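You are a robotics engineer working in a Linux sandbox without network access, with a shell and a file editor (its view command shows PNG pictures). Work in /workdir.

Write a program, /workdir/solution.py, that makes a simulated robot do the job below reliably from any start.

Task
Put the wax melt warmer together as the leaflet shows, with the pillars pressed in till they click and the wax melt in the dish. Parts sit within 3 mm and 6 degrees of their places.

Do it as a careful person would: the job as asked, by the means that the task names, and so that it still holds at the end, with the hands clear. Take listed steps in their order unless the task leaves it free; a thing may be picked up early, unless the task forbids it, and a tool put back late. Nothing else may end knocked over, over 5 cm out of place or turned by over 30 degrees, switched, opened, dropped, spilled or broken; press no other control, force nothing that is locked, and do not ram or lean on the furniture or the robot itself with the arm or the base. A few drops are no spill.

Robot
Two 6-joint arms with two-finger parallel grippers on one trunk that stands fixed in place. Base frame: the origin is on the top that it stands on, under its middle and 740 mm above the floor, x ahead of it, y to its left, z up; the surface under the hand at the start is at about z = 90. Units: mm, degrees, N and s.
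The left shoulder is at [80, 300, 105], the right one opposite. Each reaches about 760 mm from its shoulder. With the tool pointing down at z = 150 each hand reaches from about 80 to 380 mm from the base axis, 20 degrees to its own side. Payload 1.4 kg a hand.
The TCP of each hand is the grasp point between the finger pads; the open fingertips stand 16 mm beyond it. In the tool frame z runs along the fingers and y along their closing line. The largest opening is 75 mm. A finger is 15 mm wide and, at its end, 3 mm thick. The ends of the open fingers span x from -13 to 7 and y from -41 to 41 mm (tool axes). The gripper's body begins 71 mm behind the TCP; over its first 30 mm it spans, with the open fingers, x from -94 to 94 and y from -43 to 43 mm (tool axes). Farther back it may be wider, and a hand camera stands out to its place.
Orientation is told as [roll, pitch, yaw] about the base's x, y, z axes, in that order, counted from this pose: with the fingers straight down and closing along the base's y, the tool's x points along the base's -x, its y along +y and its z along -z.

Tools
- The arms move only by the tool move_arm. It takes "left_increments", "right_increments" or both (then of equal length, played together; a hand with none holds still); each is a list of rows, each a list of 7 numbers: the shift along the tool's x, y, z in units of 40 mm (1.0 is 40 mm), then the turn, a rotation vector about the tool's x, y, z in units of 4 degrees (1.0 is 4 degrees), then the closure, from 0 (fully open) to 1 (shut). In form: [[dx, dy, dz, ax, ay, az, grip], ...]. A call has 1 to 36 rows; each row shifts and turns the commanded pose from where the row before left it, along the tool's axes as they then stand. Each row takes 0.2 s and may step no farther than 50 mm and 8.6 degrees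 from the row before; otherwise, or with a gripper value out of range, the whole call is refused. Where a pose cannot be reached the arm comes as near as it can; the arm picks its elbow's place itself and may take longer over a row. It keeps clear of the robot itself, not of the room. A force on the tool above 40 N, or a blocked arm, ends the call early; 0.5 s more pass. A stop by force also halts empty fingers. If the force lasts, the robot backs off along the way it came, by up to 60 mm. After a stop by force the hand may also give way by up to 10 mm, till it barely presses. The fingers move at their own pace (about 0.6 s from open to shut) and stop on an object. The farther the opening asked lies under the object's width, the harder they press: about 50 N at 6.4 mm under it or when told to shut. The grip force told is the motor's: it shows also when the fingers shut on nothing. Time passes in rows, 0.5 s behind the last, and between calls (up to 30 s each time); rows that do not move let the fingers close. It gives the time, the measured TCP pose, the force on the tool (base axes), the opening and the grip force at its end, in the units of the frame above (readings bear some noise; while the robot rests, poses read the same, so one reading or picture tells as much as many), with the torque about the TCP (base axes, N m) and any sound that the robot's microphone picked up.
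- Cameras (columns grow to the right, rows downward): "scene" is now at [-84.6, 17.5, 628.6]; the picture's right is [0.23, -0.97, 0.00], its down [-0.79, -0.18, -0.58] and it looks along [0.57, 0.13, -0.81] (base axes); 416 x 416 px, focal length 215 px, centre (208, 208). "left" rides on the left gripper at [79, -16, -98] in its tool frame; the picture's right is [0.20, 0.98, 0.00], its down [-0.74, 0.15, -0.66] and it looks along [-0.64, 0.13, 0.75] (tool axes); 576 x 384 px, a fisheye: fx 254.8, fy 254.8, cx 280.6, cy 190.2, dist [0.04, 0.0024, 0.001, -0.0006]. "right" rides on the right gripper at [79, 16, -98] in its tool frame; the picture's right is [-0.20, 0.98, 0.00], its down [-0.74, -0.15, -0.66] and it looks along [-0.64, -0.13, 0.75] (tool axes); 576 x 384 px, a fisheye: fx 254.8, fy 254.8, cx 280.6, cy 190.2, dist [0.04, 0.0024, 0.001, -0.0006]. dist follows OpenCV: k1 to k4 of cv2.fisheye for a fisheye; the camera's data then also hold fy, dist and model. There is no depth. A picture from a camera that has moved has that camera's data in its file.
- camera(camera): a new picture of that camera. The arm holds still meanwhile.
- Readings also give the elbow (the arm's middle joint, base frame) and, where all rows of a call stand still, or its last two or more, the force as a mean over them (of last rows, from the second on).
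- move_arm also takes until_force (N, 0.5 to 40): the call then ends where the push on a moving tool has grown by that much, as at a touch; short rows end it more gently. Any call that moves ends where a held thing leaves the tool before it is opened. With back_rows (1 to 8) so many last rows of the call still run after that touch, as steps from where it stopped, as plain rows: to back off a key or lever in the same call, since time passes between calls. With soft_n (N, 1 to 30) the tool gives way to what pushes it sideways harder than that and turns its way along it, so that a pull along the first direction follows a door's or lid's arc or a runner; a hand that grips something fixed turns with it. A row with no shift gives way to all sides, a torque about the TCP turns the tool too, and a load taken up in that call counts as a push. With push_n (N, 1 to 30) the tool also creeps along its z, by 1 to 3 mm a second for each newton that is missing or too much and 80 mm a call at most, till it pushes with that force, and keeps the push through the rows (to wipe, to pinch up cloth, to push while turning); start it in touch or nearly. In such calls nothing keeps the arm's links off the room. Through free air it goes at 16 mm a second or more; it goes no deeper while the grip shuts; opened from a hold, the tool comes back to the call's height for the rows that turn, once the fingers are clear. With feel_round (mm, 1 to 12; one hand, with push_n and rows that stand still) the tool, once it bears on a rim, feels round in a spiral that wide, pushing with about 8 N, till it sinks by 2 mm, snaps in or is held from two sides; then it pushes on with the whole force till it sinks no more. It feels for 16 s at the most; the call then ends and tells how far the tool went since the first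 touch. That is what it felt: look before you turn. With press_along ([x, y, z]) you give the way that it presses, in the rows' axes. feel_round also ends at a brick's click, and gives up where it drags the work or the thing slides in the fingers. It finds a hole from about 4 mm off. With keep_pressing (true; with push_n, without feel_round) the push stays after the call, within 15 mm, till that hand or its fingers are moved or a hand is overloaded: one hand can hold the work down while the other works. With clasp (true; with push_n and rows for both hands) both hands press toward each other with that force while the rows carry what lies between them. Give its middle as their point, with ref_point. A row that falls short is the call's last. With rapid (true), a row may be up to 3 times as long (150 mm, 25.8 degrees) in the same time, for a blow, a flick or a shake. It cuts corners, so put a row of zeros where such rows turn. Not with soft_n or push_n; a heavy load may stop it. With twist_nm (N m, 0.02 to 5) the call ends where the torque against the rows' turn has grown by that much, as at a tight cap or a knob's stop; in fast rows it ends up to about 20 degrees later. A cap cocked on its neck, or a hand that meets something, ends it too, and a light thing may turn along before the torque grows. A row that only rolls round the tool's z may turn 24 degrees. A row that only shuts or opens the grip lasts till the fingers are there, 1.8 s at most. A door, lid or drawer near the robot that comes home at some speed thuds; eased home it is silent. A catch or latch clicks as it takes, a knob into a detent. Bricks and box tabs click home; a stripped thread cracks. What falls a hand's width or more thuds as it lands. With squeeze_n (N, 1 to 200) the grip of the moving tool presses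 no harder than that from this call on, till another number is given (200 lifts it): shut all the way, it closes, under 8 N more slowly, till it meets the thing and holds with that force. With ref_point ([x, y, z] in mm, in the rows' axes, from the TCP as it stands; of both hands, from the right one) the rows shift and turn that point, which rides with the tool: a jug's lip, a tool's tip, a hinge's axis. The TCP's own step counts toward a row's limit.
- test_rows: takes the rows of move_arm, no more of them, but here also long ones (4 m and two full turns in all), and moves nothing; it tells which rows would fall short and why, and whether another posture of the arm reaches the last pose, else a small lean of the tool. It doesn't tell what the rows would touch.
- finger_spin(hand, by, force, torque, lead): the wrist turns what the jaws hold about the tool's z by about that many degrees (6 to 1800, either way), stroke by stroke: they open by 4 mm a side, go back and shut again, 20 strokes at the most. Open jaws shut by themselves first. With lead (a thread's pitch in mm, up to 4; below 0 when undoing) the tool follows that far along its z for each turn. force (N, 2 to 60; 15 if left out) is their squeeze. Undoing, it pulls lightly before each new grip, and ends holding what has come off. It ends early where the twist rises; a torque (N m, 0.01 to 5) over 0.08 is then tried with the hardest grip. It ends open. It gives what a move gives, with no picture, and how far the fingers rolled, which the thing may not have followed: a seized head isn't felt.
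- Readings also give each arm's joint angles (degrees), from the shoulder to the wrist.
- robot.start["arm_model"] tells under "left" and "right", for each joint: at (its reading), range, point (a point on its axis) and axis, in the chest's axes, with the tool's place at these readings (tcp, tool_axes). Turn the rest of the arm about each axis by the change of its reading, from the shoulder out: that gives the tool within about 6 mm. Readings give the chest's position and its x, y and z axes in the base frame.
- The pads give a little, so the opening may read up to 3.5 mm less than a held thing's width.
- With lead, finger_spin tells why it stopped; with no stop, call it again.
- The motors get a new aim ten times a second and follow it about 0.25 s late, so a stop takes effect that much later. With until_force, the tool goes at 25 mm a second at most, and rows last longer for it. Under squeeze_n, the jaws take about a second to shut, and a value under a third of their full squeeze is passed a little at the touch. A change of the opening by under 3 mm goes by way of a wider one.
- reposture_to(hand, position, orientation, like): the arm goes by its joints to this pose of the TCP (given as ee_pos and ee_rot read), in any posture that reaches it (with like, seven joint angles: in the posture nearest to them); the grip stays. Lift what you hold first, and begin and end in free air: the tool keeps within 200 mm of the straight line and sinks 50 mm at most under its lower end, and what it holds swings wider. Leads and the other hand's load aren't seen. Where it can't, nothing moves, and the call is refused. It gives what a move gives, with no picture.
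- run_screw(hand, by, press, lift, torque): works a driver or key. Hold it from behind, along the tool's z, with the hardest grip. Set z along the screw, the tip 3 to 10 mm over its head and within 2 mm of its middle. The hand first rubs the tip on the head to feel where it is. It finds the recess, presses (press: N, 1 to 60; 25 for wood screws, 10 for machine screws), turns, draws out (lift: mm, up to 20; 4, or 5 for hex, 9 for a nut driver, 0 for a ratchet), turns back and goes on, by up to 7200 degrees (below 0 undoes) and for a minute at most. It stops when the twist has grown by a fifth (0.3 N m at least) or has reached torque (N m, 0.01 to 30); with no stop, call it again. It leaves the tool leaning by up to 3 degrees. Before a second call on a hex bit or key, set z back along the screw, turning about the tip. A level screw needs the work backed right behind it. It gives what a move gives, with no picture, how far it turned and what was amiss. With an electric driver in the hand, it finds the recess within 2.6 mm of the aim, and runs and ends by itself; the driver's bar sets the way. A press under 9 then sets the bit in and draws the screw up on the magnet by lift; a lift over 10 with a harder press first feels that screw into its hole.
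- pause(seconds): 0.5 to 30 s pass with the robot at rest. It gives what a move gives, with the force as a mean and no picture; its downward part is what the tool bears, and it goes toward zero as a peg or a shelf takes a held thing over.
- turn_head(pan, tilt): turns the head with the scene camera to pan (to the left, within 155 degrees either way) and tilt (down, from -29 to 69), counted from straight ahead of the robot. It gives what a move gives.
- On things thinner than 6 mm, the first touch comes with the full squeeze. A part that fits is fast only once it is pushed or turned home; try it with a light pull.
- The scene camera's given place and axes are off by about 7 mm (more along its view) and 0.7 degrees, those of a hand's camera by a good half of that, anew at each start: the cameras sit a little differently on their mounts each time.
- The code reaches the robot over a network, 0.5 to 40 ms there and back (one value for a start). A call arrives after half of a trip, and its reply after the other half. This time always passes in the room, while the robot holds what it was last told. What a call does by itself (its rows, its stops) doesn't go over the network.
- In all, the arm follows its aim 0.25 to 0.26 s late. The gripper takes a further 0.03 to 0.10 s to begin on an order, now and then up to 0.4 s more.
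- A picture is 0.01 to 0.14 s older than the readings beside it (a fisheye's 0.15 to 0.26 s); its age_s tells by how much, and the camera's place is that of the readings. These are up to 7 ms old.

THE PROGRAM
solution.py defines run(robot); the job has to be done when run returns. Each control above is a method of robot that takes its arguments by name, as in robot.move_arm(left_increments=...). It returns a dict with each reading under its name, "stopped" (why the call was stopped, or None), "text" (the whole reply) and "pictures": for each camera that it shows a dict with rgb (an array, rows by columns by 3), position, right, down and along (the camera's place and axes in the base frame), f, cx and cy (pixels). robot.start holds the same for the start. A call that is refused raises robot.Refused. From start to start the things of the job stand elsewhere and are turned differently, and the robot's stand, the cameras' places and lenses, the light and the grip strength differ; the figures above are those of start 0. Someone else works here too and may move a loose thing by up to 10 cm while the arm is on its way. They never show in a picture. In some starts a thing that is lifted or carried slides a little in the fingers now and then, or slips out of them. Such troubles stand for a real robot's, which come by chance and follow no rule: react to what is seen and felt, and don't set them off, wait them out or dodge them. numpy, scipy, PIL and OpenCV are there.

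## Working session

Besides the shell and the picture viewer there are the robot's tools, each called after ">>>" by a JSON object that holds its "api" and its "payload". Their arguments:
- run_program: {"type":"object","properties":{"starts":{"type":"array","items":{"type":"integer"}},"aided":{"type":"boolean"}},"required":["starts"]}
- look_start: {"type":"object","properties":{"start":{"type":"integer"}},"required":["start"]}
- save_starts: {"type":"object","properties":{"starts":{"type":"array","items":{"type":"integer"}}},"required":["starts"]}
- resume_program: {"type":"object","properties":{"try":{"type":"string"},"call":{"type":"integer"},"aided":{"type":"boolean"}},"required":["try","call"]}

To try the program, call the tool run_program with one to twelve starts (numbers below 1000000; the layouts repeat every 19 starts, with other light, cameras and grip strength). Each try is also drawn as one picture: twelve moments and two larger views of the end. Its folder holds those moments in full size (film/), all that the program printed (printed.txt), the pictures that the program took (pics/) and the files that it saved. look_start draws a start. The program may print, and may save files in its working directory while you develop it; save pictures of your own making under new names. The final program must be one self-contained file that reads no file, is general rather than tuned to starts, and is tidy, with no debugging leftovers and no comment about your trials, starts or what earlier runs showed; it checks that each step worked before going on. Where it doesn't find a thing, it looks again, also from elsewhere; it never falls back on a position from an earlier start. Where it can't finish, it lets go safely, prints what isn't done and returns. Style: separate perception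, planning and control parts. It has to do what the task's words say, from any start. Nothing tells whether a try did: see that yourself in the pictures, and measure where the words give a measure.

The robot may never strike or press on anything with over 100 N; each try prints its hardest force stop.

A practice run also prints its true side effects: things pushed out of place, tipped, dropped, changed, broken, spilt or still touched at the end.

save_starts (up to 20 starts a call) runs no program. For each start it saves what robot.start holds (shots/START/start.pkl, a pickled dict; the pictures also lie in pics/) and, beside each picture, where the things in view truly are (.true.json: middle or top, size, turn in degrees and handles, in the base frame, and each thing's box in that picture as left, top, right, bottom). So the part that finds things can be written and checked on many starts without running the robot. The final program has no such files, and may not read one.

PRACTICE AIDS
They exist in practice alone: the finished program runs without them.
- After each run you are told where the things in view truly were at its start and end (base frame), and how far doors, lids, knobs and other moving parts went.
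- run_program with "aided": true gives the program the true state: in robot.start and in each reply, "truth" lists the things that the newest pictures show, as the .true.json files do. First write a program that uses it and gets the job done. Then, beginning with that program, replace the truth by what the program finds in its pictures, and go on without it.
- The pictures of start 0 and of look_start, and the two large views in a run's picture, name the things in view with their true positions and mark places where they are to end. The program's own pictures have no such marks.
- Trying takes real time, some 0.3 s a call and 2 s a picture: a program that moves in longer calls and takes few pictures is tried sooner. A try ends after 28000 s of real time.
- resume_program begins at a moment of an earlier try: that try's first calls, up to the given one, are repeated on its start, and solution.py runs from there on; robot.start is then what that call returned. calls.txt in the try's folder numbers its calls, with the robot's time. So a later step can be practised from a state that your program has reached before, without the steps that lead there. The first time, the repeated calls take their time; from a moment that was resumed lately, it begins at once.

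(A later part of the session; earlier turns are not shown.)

```bash
cd /workdir && cat dev/trace.py && cat sv.py
```

```text
# ---------------- development tracing (not part of the final program) ----------------
import pickle, traceback, time, sys
np.set_printoptions(precision=2, suppress=True, linewidth=220)
class Trace:
    out=None; calls=[]; npic=0; fits=[]; view=None
def say(*a): print(*a,file=Trace.out,flush=True)
class Recorder:
    def __init__(s,robot):
        s._r=robot;s.start=robot.start;s.Refused=robot.Refused;Trace.calls.append(('start',{},s._slim(robot.start)))
    def _slim(s,r):
        r=dict(r)
        if r.get('pictures'):
            r['pictures']={k:dict(v,rgb=cv2.imencode('.png',np.asarray(v['rgb']))[1]) for k,v in r['pictures'].items()}
        return r
    def __getattr__(s,name):
        def call(**kw):
            r=getattr(s._r,name)(**kw);Trace.calls.append((name,kw,s._slim(r)));n=len(Trace.calls)-1
            if name=='camera': say(f"#{n} picture {kw['camera']}");Trace.truth=r.get('truth')
            elif name=='pause' and 'heard' in r: say(f"#{n} pause",r['heard'])
            elif name!='pause':
                h='left' if 'left_increments' in kw else 'right'
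                extra={k:v for k,v in r.items() if k not in s.start and k!='taken' and 'stopped' not in k and 'allow' not in k and 'mean' not in k}
                say(f"#{n} {name} {h} n={len(kw.get(h+'_increments',[]))} t={r.get('time_s')}",{k:v for k,v in kw.items() if 'increments' not in k} or '',r.get(h+'_ee_pos'),'F',r.get(h+'_force'),'w',r.get(h+'_gripper_width'),r.get(h+'_gripper_force'),(r['stopped'] or '')[:95],extra or '')
            return r
        return call
_fit=Fit.__init__
def _fit_init(s,view,edges_at,*a,**k):
    _fit(s,view,edges_at,*a,**k);Trace.last=s;s.edges_at=edges_at
Fit.__init__=_fit_init
def _note(view,name,ok):
    f=Trace.last
    if f is None: return 'no fit'
    rows=f.edges_at(f.pose) if f.count else []
    if len(rows):
        px=view.project(apply(f.pose,rows[:,:3]));found,_,con=find_edges(view,moved_edges(f.pose,rows),2)
        Trace.fits.append((view.number,name,ok,px.astype(np.float32),(np.linalg.norm(found-px,axis=1)<1.1)&(con>3)))
    return f"{'ok ' if ok else 'BAD'} sh {f.share:.2f} n {f.count} sur {f.surprise:.1f}"
_view=View.__init__
def _view_init(s,p): _view(s,p);s.number=len(Trace.calls)-1
View.__init__=_view_init
def _wrap(cls,name,report):
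    old=getattr(cls,name)
    def new(s,*a,**k):
        Trace.last=None;r=old(s,*a,**k);report(s,r,*a,**k);return r
    setattr(cls,name,new)
def _p(T): return f"{T[:3,3]} yaw {bearing(T[:2,0]):.1f} tilt {tilt_of(T):.1f}"
_wrap(World,'sight',lambda s,r,view,thing,guess=None: say(f"    sight #{view.number} {thing.shape.name}",_note(view,thing.shape.name,r is not None),(_q(thing.shape,thing.pose) if thing.tumbled else _p(thing.pose)) if r else ''))
def _held(s,view,load):
    g0=load.gripped
    if not hasattr(load,'first'): load.first=g0
    r=_sh(s,view,load);Trace.last=r or Trace.last
    Trace.held.append((view.number,load.shape.name,inverse(view.camera.mount)@load.pose,view.camera.mount,g0,view.pose,[(x.normals,x.offsets) for x in view.fingers]))
    say(f"    held {load.shape.name} {'SLIP' if load.gripped is not g0 else ''}",_note(view,'held',r is not None),step_between(np.eye(4),load.pose@inverse(load.first)));return r
_sh=World.sight_held;World.sight_held=_held
_wrap(World,'sight',lambda s,r,view,thing,guess=None: Trace.seen.append((view.number,thing.shape.name,inverse(view.pose)@thing.pose,None,None,view.pose,[(x.normals,x.offsets) for x in view.blockers],len(thing.members))) if r else None)
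_wrap(Assembler,'offset',lambda s,r,*a: say("    offset",np.array(r)))
_wrap(World,'sight_member',lambda s,r,view,m: say(f"    member {m.shape.name}",_note(view,'member',r is not None),step_between(m.pose,r) if r is not None else ''))
_wrap(World,'search',lambda s,r,views,shape,**k: say(f"    search {shape.name}",[(round(m,2),p[:2,3].round().tolist()) for m,p in r]))
_wrap(Dispatcher,'next_move',lambda s,r,*a: say("    move",(r[0],r[1].place[:3,3].round(),r[2].place[:3,3].round()) if r else None))
_wrap(Assembler,'hover',lambda s,r,*a: say("    how",r and np.round(r)))
_wrap(Shove,'best',lambda s,r,*a: say('    STROKE',r and (round(r.cost,1),round(r.room,1),r.side,round(r.opening),r.first[:3,3].round(),r.last[:3,3].round(),round(180-tilt_of(r.first)))))
_wrap(Planner,'_detour',lambda s,r,*a: say("    DETOUR",r and len(r)))
def _enter(name):
    old=getattr(Assembler,name)
    def new(s,*a,**k):
        say(f"== {name}",*[getattr(x,'side',None) or getattr(x,'name',None) or getattr(getattr(x,'shape',None),'name','') for x in a]);return old(s,*a,**k)
    setattr(Assembler,name,new)
for _n in ('take','put','survey','withdraw','hunt','lay_down','lose','shove'): _enter(_n)
def _q(sh,T): return f"mid {apply(T,sh.middle).round(1)} axis {T[:3,2]}"
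_wrap(Hunt,'best',lambda s,r,c,reach: say(f"    HUNT {s.shape.name} reach {reach} at {c.round()}: {r[0]:.2f}",_q(s.shape,r[1]) if r[1] is not None else ''))
_wrap(Hunt,'_shake',lambda s,r,w,v,rest: r[0]>0.15 and say(f"      guess{'R' if rest else ' '} #{v.number} {_q(s.shape,w)} -> {r[0]:.2f} {_q(s.shape,r[1])}"))
_nm=Assembler.next_move
def _next(s): say('== fit_part',s.steps_left()[0].name);return _nm(s)
Assembler.next_move=_next
_trouble=Trouble.__init__
def _trouble_init(s,*a): say('!! TROUBLE',*a);_trouble(s,*a)
Trouble.__init__=_trouble_init
_ainit=Assembler.__init__
def _a_init(s,robot): _ainit(s,robot);Trace.job=s
Assembler.__init__=_a_init
_run=run
def run(robot):
    Trace.out=open('dev.txt','w');Trace.calls=[];Trace.fits=[];Trace.held=[];Trace.seen=[];t0=time.process_time()
    try: _run(Recorder(robot))
    except Exception:
        say(traceback.format_exc());print(traceback.format_exc().strip().split('\n')[-1][-150:])
    for a in Trace.job.arms.values(): say('model',a.side,a.model.values)
    say('cpu',time.process_time()-t0)
    ids={};cal=Trace.job.world.calibration
    S=[(getattr(st.camera,'side','scene'),st.joints,st.told_pose,None if spot is None else ids.setdefault(spot,len(ids)),None if spot is None else spot.pose,p,step,cov) for st,spot,p,step,cov in cal.sightings]
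    pickle.dump(dict(S=S,mount={s:a.model.told_mount for s,a in Trace.job.arms.items()},values={s:a.model.values for s,a in Trace.job.arms.items()},seen=Trace.seen,snaps=Trace.snaps,calls=Trace.calls,fits=Trace.fits,held=Trace.held),open('log.pkl','wb'))
"""usage: sv.py run_dir n1,n2,.. [cx cy w h k] [plain]  -> v/sv.png"""
import sys,pickle,cv2,numpy as np,glob
d=sys.argv[1]
if not d.startswith('runs'): d=sorted(glob.glob(f'runs/*_start{d}'))[-1]
L=pickle.load(open(d+'/log.pkl','rb'))
ns=[int(x) for x in sys.argv[2].split(',')]
plain='plain' in sys.argv
a=[x for x in sys.argv[3:] if x!='plain']
cx,cy,w,h,k=(map(float,a[:5]) if len(a)>=5 else (288,192,576,384,1))
ims=[]
for n in ns:
    pics=L['calls'][n][2]['pictures'];p=list(pics.values())[0]
    im=cv2.imdecode(p['rgb'],1)[...,::-1].copy()
    x0,y0=int(max(cx-w/2,0)),int(max(cy-h/2,0))
    im=cv2.resize(im[y0:y0+int(h),x0:x0+int(w)],None,fx=k,fy=k,interpolation=cv2.INTER_CUBIC)
    if not plain:
        last={}
        for f in L['fits']:
            if f[0]==n: last[f[1]]=f
        for _,name,ok,px,m in last.values():
            for q,mm in zip(px,m):
                c=tuple((((q-(x0,y0))+.5)*k-.5).round().astype(int))
                cv2.circle(im,c,1 if k>=2 else 0,((0,255,0) if ok else (255,255,0)) if mm else (0,0,255),-1)
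    cv2.putText(im,str(n),(3,14),0,.5,(0,0,255),1);ims.append(im)
H=max(i.shape[0] for i in ims);W=max(i.shape[1] for i in ims)
cols=max(1,min(len(ims),1400//W));rows=-(-len(ims)//cols)
out=np.zeros((rows*H,cols*W,3),np.uint8)
for i,im in enumerate(ims): out[i//cols*H:i//cols*H+im.shape[0],i%cols*W:i%cols*W+im.shape[1]]=im
cv2.imwrite('v/sv.png',out);print(out.shape)
```

```bash
cd /workdir && sed -n 164,194p runs/033_start327/dev.txt | sed 's/  */ /g' | cut -c1-190; echo ...; sed -n 260,364p runs/033_start327/dev.txt | grep -v picture | sed 's/  */ /g' | cut -c1-170
```

```text
== fit_part brass pillar
 move ('left', array([416., 278., 12.]), array([226., 276., 11.]))
== take left brass pillar brass pillar
#91 move_arm left n=1 t=127.0 [272.7, 196.2, 143.9] F [-1.0, 0.9, -1.4] w 40.1 0.0 
#92 move_arm left n=13 t=130.2 [420.1, 265.9, 140.3] F [-2.8, 0.7, -0.9] w 40.1 0.1 
#94 picture left
 sight #94 pillar rack ok sh 0.83 n 132 sur 2.1 [415.45 277.12 -0.47] yaw 22.4 tilt 0.1
 how [-4. 15. 0. 0.]
#95 move_arm left n=5 t=132.9 [428.9, 264.4, 107.3] F [0.5, 0.1, 1.1] w 40.1 0.1 
#97 picture left
 sight #97 pillar rack ok sh 0.73 n 119 sur 2.2 [415. 277.25 -0.54] yaw 22.5 tilt 0.2
#98 move_arm left n=2 t=135.0 [432.8, 263.7, 94.5] F [-0.5, 0.6, 0.5] w 40.1 0.1 
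#100 picture left
 sight #100 pillar rack ok sh 0.69 n 104 sur 2.1 [415.01 277.33 -0.43] yaw 22.5 tilt 0.1
#101 move_arm left n=2 t=137.3 {'squeeze_n': 60.0} [432.5, 263.9, 94.0] F [-0.3, 0.1, 0.7] w 14.0 59.6 
#102 move_arm left n=4 t=138.6 [431.4, 263.2, 114.8] F [0.2, 0.3, -2.1] w 14.0 58.8 
#104 picture left
 held brass pillar ok sh 0.61 n 46 sur 1.6 [-0.69 0.26 -0.24 -0.15 -0.03 0.05]
== put left brass pillar
#105 move_arm left n=9 t=142.3 [241.6, 264.8, 130.6] F [2.8, -1.2, 0.4] w 13.9 59.1 
#107 picture left
 held brass pillar SLIP ok sh 0.66 n 54 sur 1.4 [ 2.81 0.07 8.33 -0.43 -6.35 0.09]
 sight #107 slate base ok sh 0.91 n 151 sur 1.0 [226.43 232.92 -0.09] yaw -120.4 tilt 0.0
 offset [ 5.16 26.79]
#108 move_arm left n=3 t=145.2 [247.6, 269.1, 122.7] F [-1.0, -0.1, 22.4] w 13.9 58.7 
#110 picture left
 held brass pillar ok sh 0.65 n 54 sur 0.9 [ 2.5 0.14 8.71 -0.43 -6.38 0.11]
 sight #110 slate base BAD sh 0.38 n 64 sur 2.3 
 search slate base [(0.15, [322.0, 233.0]), (0.14, [226.0, 265.0])]
!! TROUBLE the slate base is not where it was
== survey
...
== fit_part brass pillar
== put left brass pillar
#138 move_arm left n=3 t=187.3 [248.9, 266.1, 147.1] F [3.0, -1.4, 0.1] w 13.7 59.1 
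 held brass pillar ok sh 0.82 n 70 sur 2.0 [ 7.31 -0.49 19.39 -0.21 -10.62 -0.08]
 sight #140 slate base ok sh 0.81 n 141 sur 1.1 [225.57 233.53 0.03] yaw -120.4 tilt 0.1
 offset [ 0.27 35.93]
#141 move_arm left n=4 t=189.9 [248.1, 265.9, 124.6] F [-1.0, -0.5, -0.6] w 13.7 59.2 
 held brass pillar ok sh 0.82 n 70 sur 2.1 [ 7.3 -0.51 19.4 -0.28 -10.64 -0.08]
 sight #143 slate base ok sh 0.89 n 147 sur 2.5 [225.18 233.79 0.63] yaw -120.6 tilt 0.2
 offset [ 1.28 13.14]
#144 move_arm left n=3 t=192.4 [249.9, 266.1, 128.2] F [2.0, -0.9, 7.8] w 13.7 58.6 
 held brass pillar ok sh 0.82 n 70 sur 2.1 [ 7.32 -0.51 19.42 -0.21 -10.53 -0.09]
 sight #146 slate base ok sh 0.91 n 153 sur 2.5 [225.01 233.73 0.69] yaw -120.5 tilt 0.2
 offset [ 1.67 16.55]
#147 move_arm left n=2 t=194.7 [246.6, 266.0, 127.4] F [0.6, -0.1, 11.6] w 13.7 58.9 
 held brass pillar ok sh 0.81 n 68 sur 2.7 [ 6.69 -0.46 19.75 -0.19 -12.82 -0.06]
 sight #149 slate base ok sh 0.88 n 148 sur 2.1 [225.15 233.77 0.41] yaw -120.5 tilt 0.2
 offset [ 0.85 15.91]
#150 move_arm left n=7 t=197.9 {'until_force': 11.0} [217.5, 271.5, 112.9] F [-5.0, 0.3, 13.1] w 13.7 58.7 
#151 move_arm left n=1 t=198.7 [214.5, 272.1, 112.4] F [1.3, -1.2, 4.6] w 13.7 59.3 
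 held brass pillar BAD sh 0.22 n 13 sur 1.1 [ 6.69 -0.46 19.75 -0.19 -12.82 -0.06]
 sight #154 slate base ok sh 0.94 n 133 sur 2.1 [225.81 234.22 0.35] yaw -120.5 tilt 0.2
 offset [47.64 5.97]
#155 move_arm left n=5 t=202.9 [220.7, 269.7, 139.5] F [-1.5, 0.4, -3.6] w 13.7 58.8 
#156 move_arm left n=2 t=203.9 [247.1, 267.5, 146.2] F [-1.9, 1.2, -2.6] w 13.7 59.0 
 held brass pillar BAD sh 0.23 n 19 sur 0.5 [ 6.69 -0.46 19.75 -0.19 -12.82 -0.06]
 sight #158 slate base ok sh 0.83 n 141 sur 1.2 [225.22 233.18 -0.03] yaw -120.6 tilt 0.2
 offset [ 3.79 35.93]
#159 move_arm left n=4 t=207.0 [249.8, 265.1, 126.1] F [2.5, -1.3, 1.2] w 13.7 59.4 
 held brass pillar BAD sh 0.31 n 24 sur 1.7 [ 6.69 -0.46 19.75 -0.19 -12.82 -0.06]
 sight #161 slate base ok sh 0.81 n 135 sur 1.2 [225.6 233.41 0.17] yaw -120.6 tilt 0.1
 offset [ 0.71 15.51]
#162 move_arm left n=6 t=210.4 {'until_force': 11.0} [247.5, 264.9, 108.6] F [-0.1, -0.5, -0.1] w 13.7 59.2 
 held brass pillar BAD sh 0.20 n 15 sur 1.5 [ 6.69 -0.46 19.75 -0.19 -12.82 -0.06]
 sight #165 slate base ok sh 0.83 n 152 sur 1.4 [225.52 232.99 0.27] yaw -120.7 tilt 0.1
 offset [ 1.58 -2. ]
#166 move_arm left n=1 t=213.8 {'until_force': 18.0} [249.0, 265.0, 108.2] F [-0.7, 0.2, -2.2] w 13.7 59.1 
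 held brass pillar BAD sh 0.38 n 15 sur 2.9 [ 6.69 -0.46 19.75 -0.19 -12.82 -0.06]
 sight #169 slate base ok sh 0.85 n 156 sur 1.4 [225.6 233.42 0.43] yaw -120.5 tilt 0.1
 offset [ 0.83 -2.45]
#170 move_arm left n=2 t=217.4 {'until_force': 25.0} [248.5, 266.2, 103.0] F [-2.3, -0.2, 3.2] w 13.7 59.8 
 held brass pillar BAD sh 0.27 n 17 sur 2.0 [ 6.69 -0.46 19.75 -0.19 -12.82 -0.06]
 sight #173 slate base ok sh 0.84 n 153 sur 1.4 [225.79 233.69 -0.05] yaw -120.6 tilt 0.1
 offset [ 1.7 -7.26]
#174 move_arm left n=2 t=221.1 {'until_force': 34.0} [244.1, 266.1, 99.4] F [0.4, -0.1, 4.4] w 13.7 58.5 
#175 move_arm left n=1 t=221.9 [243.8, 266.1, 99.3] F [-1.4, 0.0, -1.4] w 13.7 58.6 
 held brass pillar BAD sh 0.19 n 12 sur 1.5 [ 6.69 -0.46 19.75 -0.19 -12.82 -0.06]
 sight #178 slate base ok sh 0.85 n 153 sur 1.7 [225.65 232.95 0.27] yaw -120.8 tilt 0.1
 offset [ 7.76 -10.4 ]
#179 move_arm left n=8 t=226.7 [246.7, 264.8, 145.7] F [-0.8, 0.1, -2.4] w 13.7 58.7 
#180 move_arm left n=1 t=227.5 [248.5, 264.6, 146.3] F [0.5, 0.8, -1.5] w 13.7 59.2 
 held brass pillar BAD sh 0.25 n 21 sur 0.7 [ 6.69 -0.46 19.75 -0.19 -12.82 -0.06]
 sight #182 slate base ok sh 0.78 n 133 sur 1.0 [225.64 233.01 0.08] yaw -120.7 tilt 0.1
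 offset [ 1.5 36.22]
#183 move_arm left n=4 t=230.6 [247.9, 265.8, 124.9] F [0.6, -1.7, 0.0] w 13.7 59.1 
 held brass pillar BAD sh 0.26 n 20 sur 1.5 [ 6.69 -0.46 19.75 -0.19 -12.82 -0.06]
 sight #185 slate base ok sh 0.86 n 145 sur 1.7 [225.79 233.54 0.58] yaw -120.6 tilt 0.1
 offset [ 1.07 14.22]
#186 move_arm left n=2 t=233.2 [249.9, 266.0, 125.8] F [-0.6, -0.7, -1.3] w 13.7 58.8 
 held brass pillar BAD sh 0.26 n 20 sur 1.8 [ 6.69 -0.46 19.75 -0.19 -12.82 -0.06]
 sight #188 slate base ok sh 0.85 n 141 sur 1.3 [225.78 233.58 0.32] yaw -120.6 tilt 0.1
 offset [ 1.13 15.48]
#189 move_arm left n=2 t=235.7 [248.8, 265.1, 125.0] F [1.4, -1.0, -0.7] w 13.7 59.3 
 held brass pillar BAD sh 0.27 n 21 sur 1.6 [ 6.69 -0.46 19.75 -0.19 -12.82 -0.06]
 sight #191 slate base ok sh 0.84 n 140 sur 1.4 [225.7 233.68 0.32] yaw -120.6 tilt 0.1
 offset [ 0.7 14.52]
#192 move_arm left n=6 t=239.1 {'until_force': 11.0} [249.6, 266.0, 106.9] F [0.1, -0.5, -0.5] w 13.7 58.9 
 held brass pillar BAD sh 0.29 n 19 sur 1.3 [ 6.69 -0.46 19.75 -0.19 -12.82 -0.06]
 sight #195 slate base ok sh 0.85 n 155 sur 0.9 [225.58 233.32 -0.08] yaw -120.7 tilt 0.1
 offset [ 0.48 -3.28]
#196 move_arm left n=1 t=242.6 {'until_force': 18.0} [249.9, 265.4, 107.2] F [-1.1, 0.5, -2.2] w 13.7 58.4 
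 held brass pillar BAD sh 0.28 n 20 sur 1.6 [ 6.69 -0.46 19.75 -0.19 -12.82 -0.06]
 sight #199 slate base ok sh 0.83 n 152 sur 1.4 [225.38 232.9 0.13] yaw -120.8 tilt 0.1
 offset [ 0.97 -2.95]
#200 move_arm left n=2 t=246.2 {'until_force': 25.0} [247.8, 263.6, 102.8] F [3.0, 0.9, -0.4] w 13.7 59.1 
#201 move_arm left n=1 t=246.9 [246.8, 262.3, 103.1] F [-0.3, 0.2, -2.4] w 13.7 58.9 
 held brass pillar BAD sh 0.17 n 11 sur 0.8 [ 6.69 -0.46 19.75 -0.19 -12.82 -0.06]
 sight #204 slate base ok sh 0.83 n 153 sur 1.5 [225.56 232.95 0.2 ] yaw -120.8 tilt 0.1
 offset [ 2.13 -7.19]
#205 move_arm left n=2 t=250.6 {'until_force': 34.0} [249.8, 265.9, 100.3] F [0.0, -0.8, -0.1] w 13.7 59.3 
#206 move_arm left n=1 t=251.3 [250.5, 266.0, 101.9] F [-1.1, -0.1, -1.8] w 13.7 58.6 
 held brass pillar BAD sh 0.24 n 15 sur 1.5 [ 6.69 -0.46 19.75 -0.19 -12.82 -0.06]
 sight #209 slate base ok sh 0.83 n 152 sur 1.2 [225.47 233.46 0.17] yaw -120.7 tilt 0.1
 offset [ 2.04 -8.5 ]
#210 move_arm left n=8 t=256.2 [251.1, 266.3, 144.4] F [-0.8, -0.4, -1.7] w 13.7 59.3 
!! TROUBLE the brass pillar does not go into its place
```

```bash
cd /workdir && export OMP_NUM_THREADS=1 && rm -f v/sv.png && python3 sv.py 327 104,107,110,140,149,154 288 200 340 360 1.35
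```

```text
(972, 1377, 3)
```

View /workdir/v/sv.png

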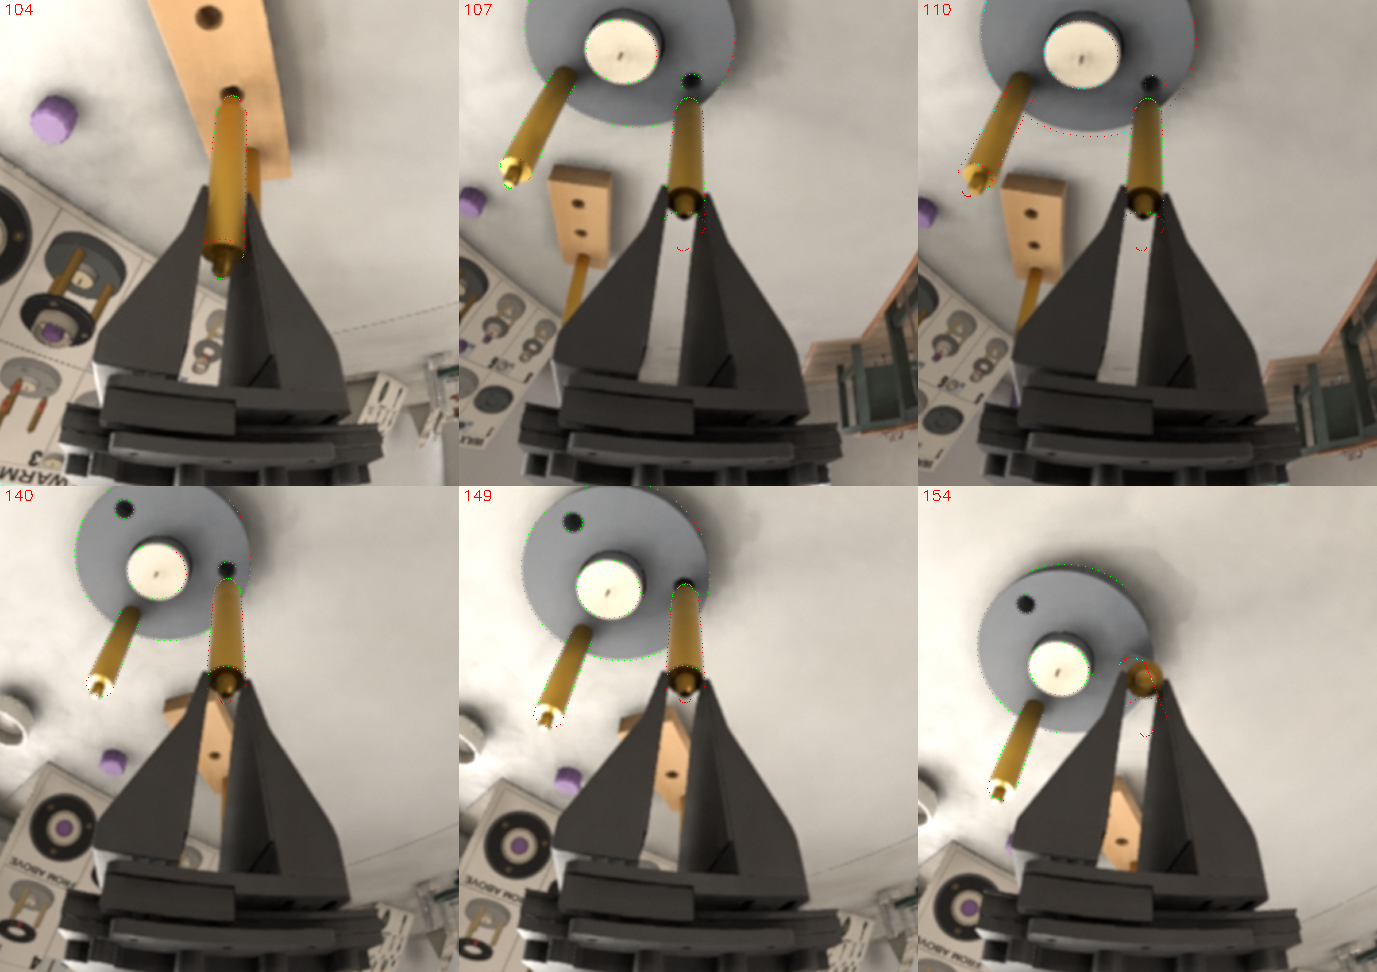

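```bash
cd /workdir && cat > t60.py <<'E'
import glob,re,collections
tot=collections.Counter();bad=collections.Counter();runs=[]
for d in sorted(glob.glob('runs/02[4-7]_*')+glob.glob('runs/03[1-3]_*')):
    try: L=open(d+'/dev.txt').read().split('\n')
    except: continue
    seq=[];
    for l in L:
        if l.startswith('== take'): 
            seq.append([l[8:],''])
        m=re.match(r'\s+held (.*?) +(SLIP )?(ok |BAD) sh ([\d.]+) n (\d+)',l)
        if m and seq:
            tot[m[1]]+=1;bad[m[1]]+=m[3]=='BAD'
            seq[-1][1]+=('B' if m[3]=='BAD' else 'S' if m[2] else '.')
    for s in seq:
        if 'B' in s[1] or ('S' in s[1] and 'pillar' in s[0]): print(d[5:],s[0][:22],s[1])
print(tot,bad)
E
python3 t60.py; cat rp.py | head -50; cat dev/snap.py
```

```text
024_start101 right brass pillar bra .S....S
024_start101 right brass pillar bra .S....
024_start101 right wax melt wax mel ..B.BB.BB.B..B.BB..BB
024_start105 left wax melt wax melt ....BBB
024_start19 left wax melt wax melt ...BB
024_start240 left wax melt wax melt .....B.
024_start241 left wax melt wax melt ...B.
024_start243 left brass pillar bras .S..
024_start243 left wax melt wax melt ...BB
024_start244 left brass pillar bras S....
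024_start244 left brass pillar bras SS...
024_start244 left wax melt wax melt ...BB
024_start245 right wax melt wax mel ....SBB
024_start246 left brass pillar bras BSS...
024_start246 left brass pillar bras .S...
024_start247 left wax melt wax melt ....BBBB
024_start248 left brass pillar bras S.....
025_start249 left wax melt wax melt ...BB
025_start250 left brass pillar bras .....S....
025_start251 left brass pillar bras .BBSBS.SBBBBBBBBBBBBB
025_start251 left brass pillar bras S....
025_start252 left brass pillar bras .S.
025_start252 left wax melt wax melt ...BBB
025_start253 right tealight tealigh .BBBB
025_start253 right brass pillar bra ..S..
025_start253 right wax melt wax mel ..B..B
025_start254 left wax melt wax melt ....BB
025_start256 left brass pillar bras .....S.S.........
025_start257 left wax melt wax melt ....BB
025_start258 left wax melt wax melt ....BB
025_start259 left brass pillar bras .S..
025_start259 left brass pillar bras SS.
025_start259 left wax melt wax melt .......BB
026_start246 left brass pillar bras BS...
026_start246 left brass pillar bras B.....
026_start246 left brass pillar bras .S.
026_start246 left wax melt wax melt ....BB.
026_start251 left brass pillar bras S....
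026_start251 left wax melt wax melt ....B
026_start260 left wax melt wax melt ...BB
026_start262 left wax melt wax melt .BBBBB
026_start263 left brass pillar bras S
026_start263 left brass pillar bras ..S...
026_start263 left wax melt wax melt .B.BB
026_start264 left brass pillar bras .S....
026_start264 right wax melt wax mel ....BB
026_start265 left wax melt wax melt ...BBB
026_start266 left brass pillar bras SS..
026_start266 left wax melt wax melt ....BB
026_start268 left brass pillar bras ..S.
026_start268 left wax melt wax melt ........B
026_start269 left brass pillar bras .S..
026_start269 left wax melt wax melt ...BB
026_start270 left brass pillar bras S.....
026_start270 left brass pillar bras ..S...
026_start270 left wax melt wax melt ....BB
027_start271 left wax melt wax melt .....BB
027_start272 right brass pillar bra S.....
027_start272 right wax melt wax mel .B.B.B.B
027_start273 left brass pillar bras B...
027_start273 left brass pillar bras B.....
027_start273 left wax melt wax melt .....B
027_start276 left brass pillar bras S.....
027_start276 left brass pillar bras S.....
027_start276 left wax melt wax melt .....BBBB
027_start277 left brass pillar bras .S.
027_start277 left wax melt wax melt ....BB
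027_start279 left brass pillar bras ...S..
027_start281 left brass pillar bras .S....
027_start281 left brass pillar bras .S...
027_start281 left wax melt wax melt ...BBB
027_start282 left brass pillar bras .S..
027_start282 left brass pillar bras ..S.
027_start282 left wax melt wax melt ....BBB
031_start300 left brass pillar bras S.....
031_start300 left brass pillar bras S...
031_start300 left wax melt wax melt ....BB
031_start301 left brass pillar bras .S...
031_start301 left wax melt wax melt .BB.BBB
031_start302 left brass pillar bras S.......
031_start302 right wax melt wax mel ....BBB
031_start303 left brass pillar bras S....
031_start303 left brass pillar bras .S.S.S......S
031_start303 left wax melt wax melt ....BB
031_start304 left brass pillar bras .S..
031_start304 right melt dish melt d B....S.
031_start304 left wax melt wax melt ...BBB
031_start306 left wax melt wax melt ...BB
031_start307 left wax melt wax melt ....BB
031_start308 left brass pillar bras SS..
031_start308 left wax melt wax melt ...BB
031_start309 left brass pillar bras ..S..
031_start309 left brass pillar bras S
031_start309 left wax melt wax melt ...BB
032_start298 left wax melt wax melt ...BB
032_start309 left brass pillar bras S.....
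032_start309 left wax melt wax melt ....BB
032_start310 right wax melt wax mel .....BBBB
032_start311 left brass pillar bras S
032_start311 left wax melt wax melt ....BB
032_start314 left brass pillar bras .S..
032_start314 left wax melt wax melt ...BBB
032_start315 left brass pillar bras .....S
032_start315 left wax melt wax melt ...BBB
032_start316 left wax melt wax melt ....BBB
032_start317 left wax melt wax melt ...BB
032_start318 left brass pillar bras ..S..
032_start319 left brass pillar bras S
032_start319 left brass pillar bras S...........S.......
032_start319 left wax melt wax melt .BBBBB
033_start320 left brass pillar bras S...
033_start320 left wax melt wax melt .BBBB
033_start321 left brass pillar bras ..S...S..S..
033_start321 right wax melt wax mel .....BBBB
033_start322 left brass pillar bras S....
033_start322 left brass pillar bras S.....
033_start322 left brass pillar bras .S....
033_start323 left wax melt wax melt .BBBBB
033_start324 left wax melt wax melt ....BB
033_start325 left wax melt wax melt .....B
033_start326 left wax melt wax melt ...BBB
033_start327 left brass pillar bras ..S..
033_start327 left brass pillar bras .S..S......BBBBBBBBBBBBBBBBBBBSB....
033_start327 left wax melt wax melt ...BB
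033_start328 left brass pillar bras .S.S...
033_start328 left wax melt wax melt .....BB....BB
033_start329 right dish ring dish r ....B.
033_start329 right wax melt wax mel .BBBBBBBB
033_start330 left brass pillar bras S.....
033_start330 left brass pillar bras S....
033_start330 left brass pillar bras ...S..
033_start330 left wax melt wax melt .....BB
Counter({'brass pillar': 1226, 'wax melt': 582, 'dish ring': 473, 'melt dish': 432, 'tealight': 424}) Counter({'wax melt': 171, 'brass pillar': 41, 'tealight': 4, 'dish ring': 1, 'melt dish': 1})
"""Replays a logged run through the current code for as long as the calls agree in kind; collects sightings."""
import sys,glob,pickle,os
def replay(d,src=None,out='/tmp/rp'):
    import cv2,numpy as np
    if not d.startswith('runs'): d=sorted(glob.glob(f'/workdir/runs/*_start{d}'))[-1]
    d=os.path.join('/workdir',d)
    L=pickle.load(open(d+'/log.pkl','rb'))
    def fat(r):
        r=dict(r)
        if r.get('pictures'): r['pictures']={k:dict(v,rgb=cv2.imdecode(v['rgb'],1)) for k,v in r['pictures'].items()}
        return r
    class End(BaseException): pass
    class R:
        class Refused(Exception): pass
        start=fat(L['calls'][0][2]);i=0
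        def __getattr__(s,name):
            def call(**kw):
                R.i+=1
                if R.i>=len(L['calls']) or L['calls'][R.i][0]!=name: raise End()
                return fat(L['calls'][R.i][2])
            return call
    G={'__name__':'sol'};os.makedirs(out,exist_ok=True);os.chdir(out)
    exec(compile(open(src or d+'/solution.py').read(),src or d+'/solution.py','exec'),G)
    try: G['run'](R())
    except End: print('replay ended at',R.i,'of',len(L['calls']))
    os.chdir('/workdir')
    return G,L
if __name__=='__main__':
    for d in sys.argv[1:]:
        G,L=replay(d,out=f'/tmp/rp{os.getpid()}')
        job=G['Trace'].job;cal=job.world.calibration;ids={}
        S=[(getattr(st.camera,'side','scene'),st.joints,st.told_pose,None if spot is None else ids.setdefault(spot,len(ids)),None if spot is None else spot.pose,p,step,cov) for st,spot,p,step,cov in cal.sightings]
        pickle.dump(dict(S=S,mount={s:a.model.told_mount for s,a in job.arms.items()},values={s:a.model.values for s,a in job.arms.items()},truth=L['calls'][0][2].get('truth')),open(f'v/sight_{d.replace("/","_")}.pkl','wb'))
        print(d,len(S),job.arms['left'].model.values.round(1))
Trace.snaps=[]
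def _snapshot(job,tag):
    th=lambda t:(t.shape.name,t.pose.copy(),t.tumbled,t.seated,True,[th(m) for m in t.members])
    Trace.snaps.append(dict(tag=tag,call=len(Trace.calls)-1,things=[th(t) for t in job.world.things.values()],working=job.working,
        arms={s:dict(mount=a.model.told_mount,values=a.model.values.copy(),refused=list(a.model.refused),told=a.told,opening=a.opening,load=a.load and (a.load.shape.name,a.load.pose)) for s,a in job.arms.items()}))
_nm3=Assembler.next_move
def _snap_next(s): _snapshot(s,'move');return _nm3(s)
Assembler.next_move=_snap_next
_lk3=Assembler.look
def _snap_look(s,arm=None):
    v=_lk3(s,arm);_snapshot(s,'look');Trace.snaps[-1]['view']=(v.pose,[(x.normals,x.offsets) for x in v.blockers],v.joints,arm and arm.side);return v
Assembler.look=_snap_look
```

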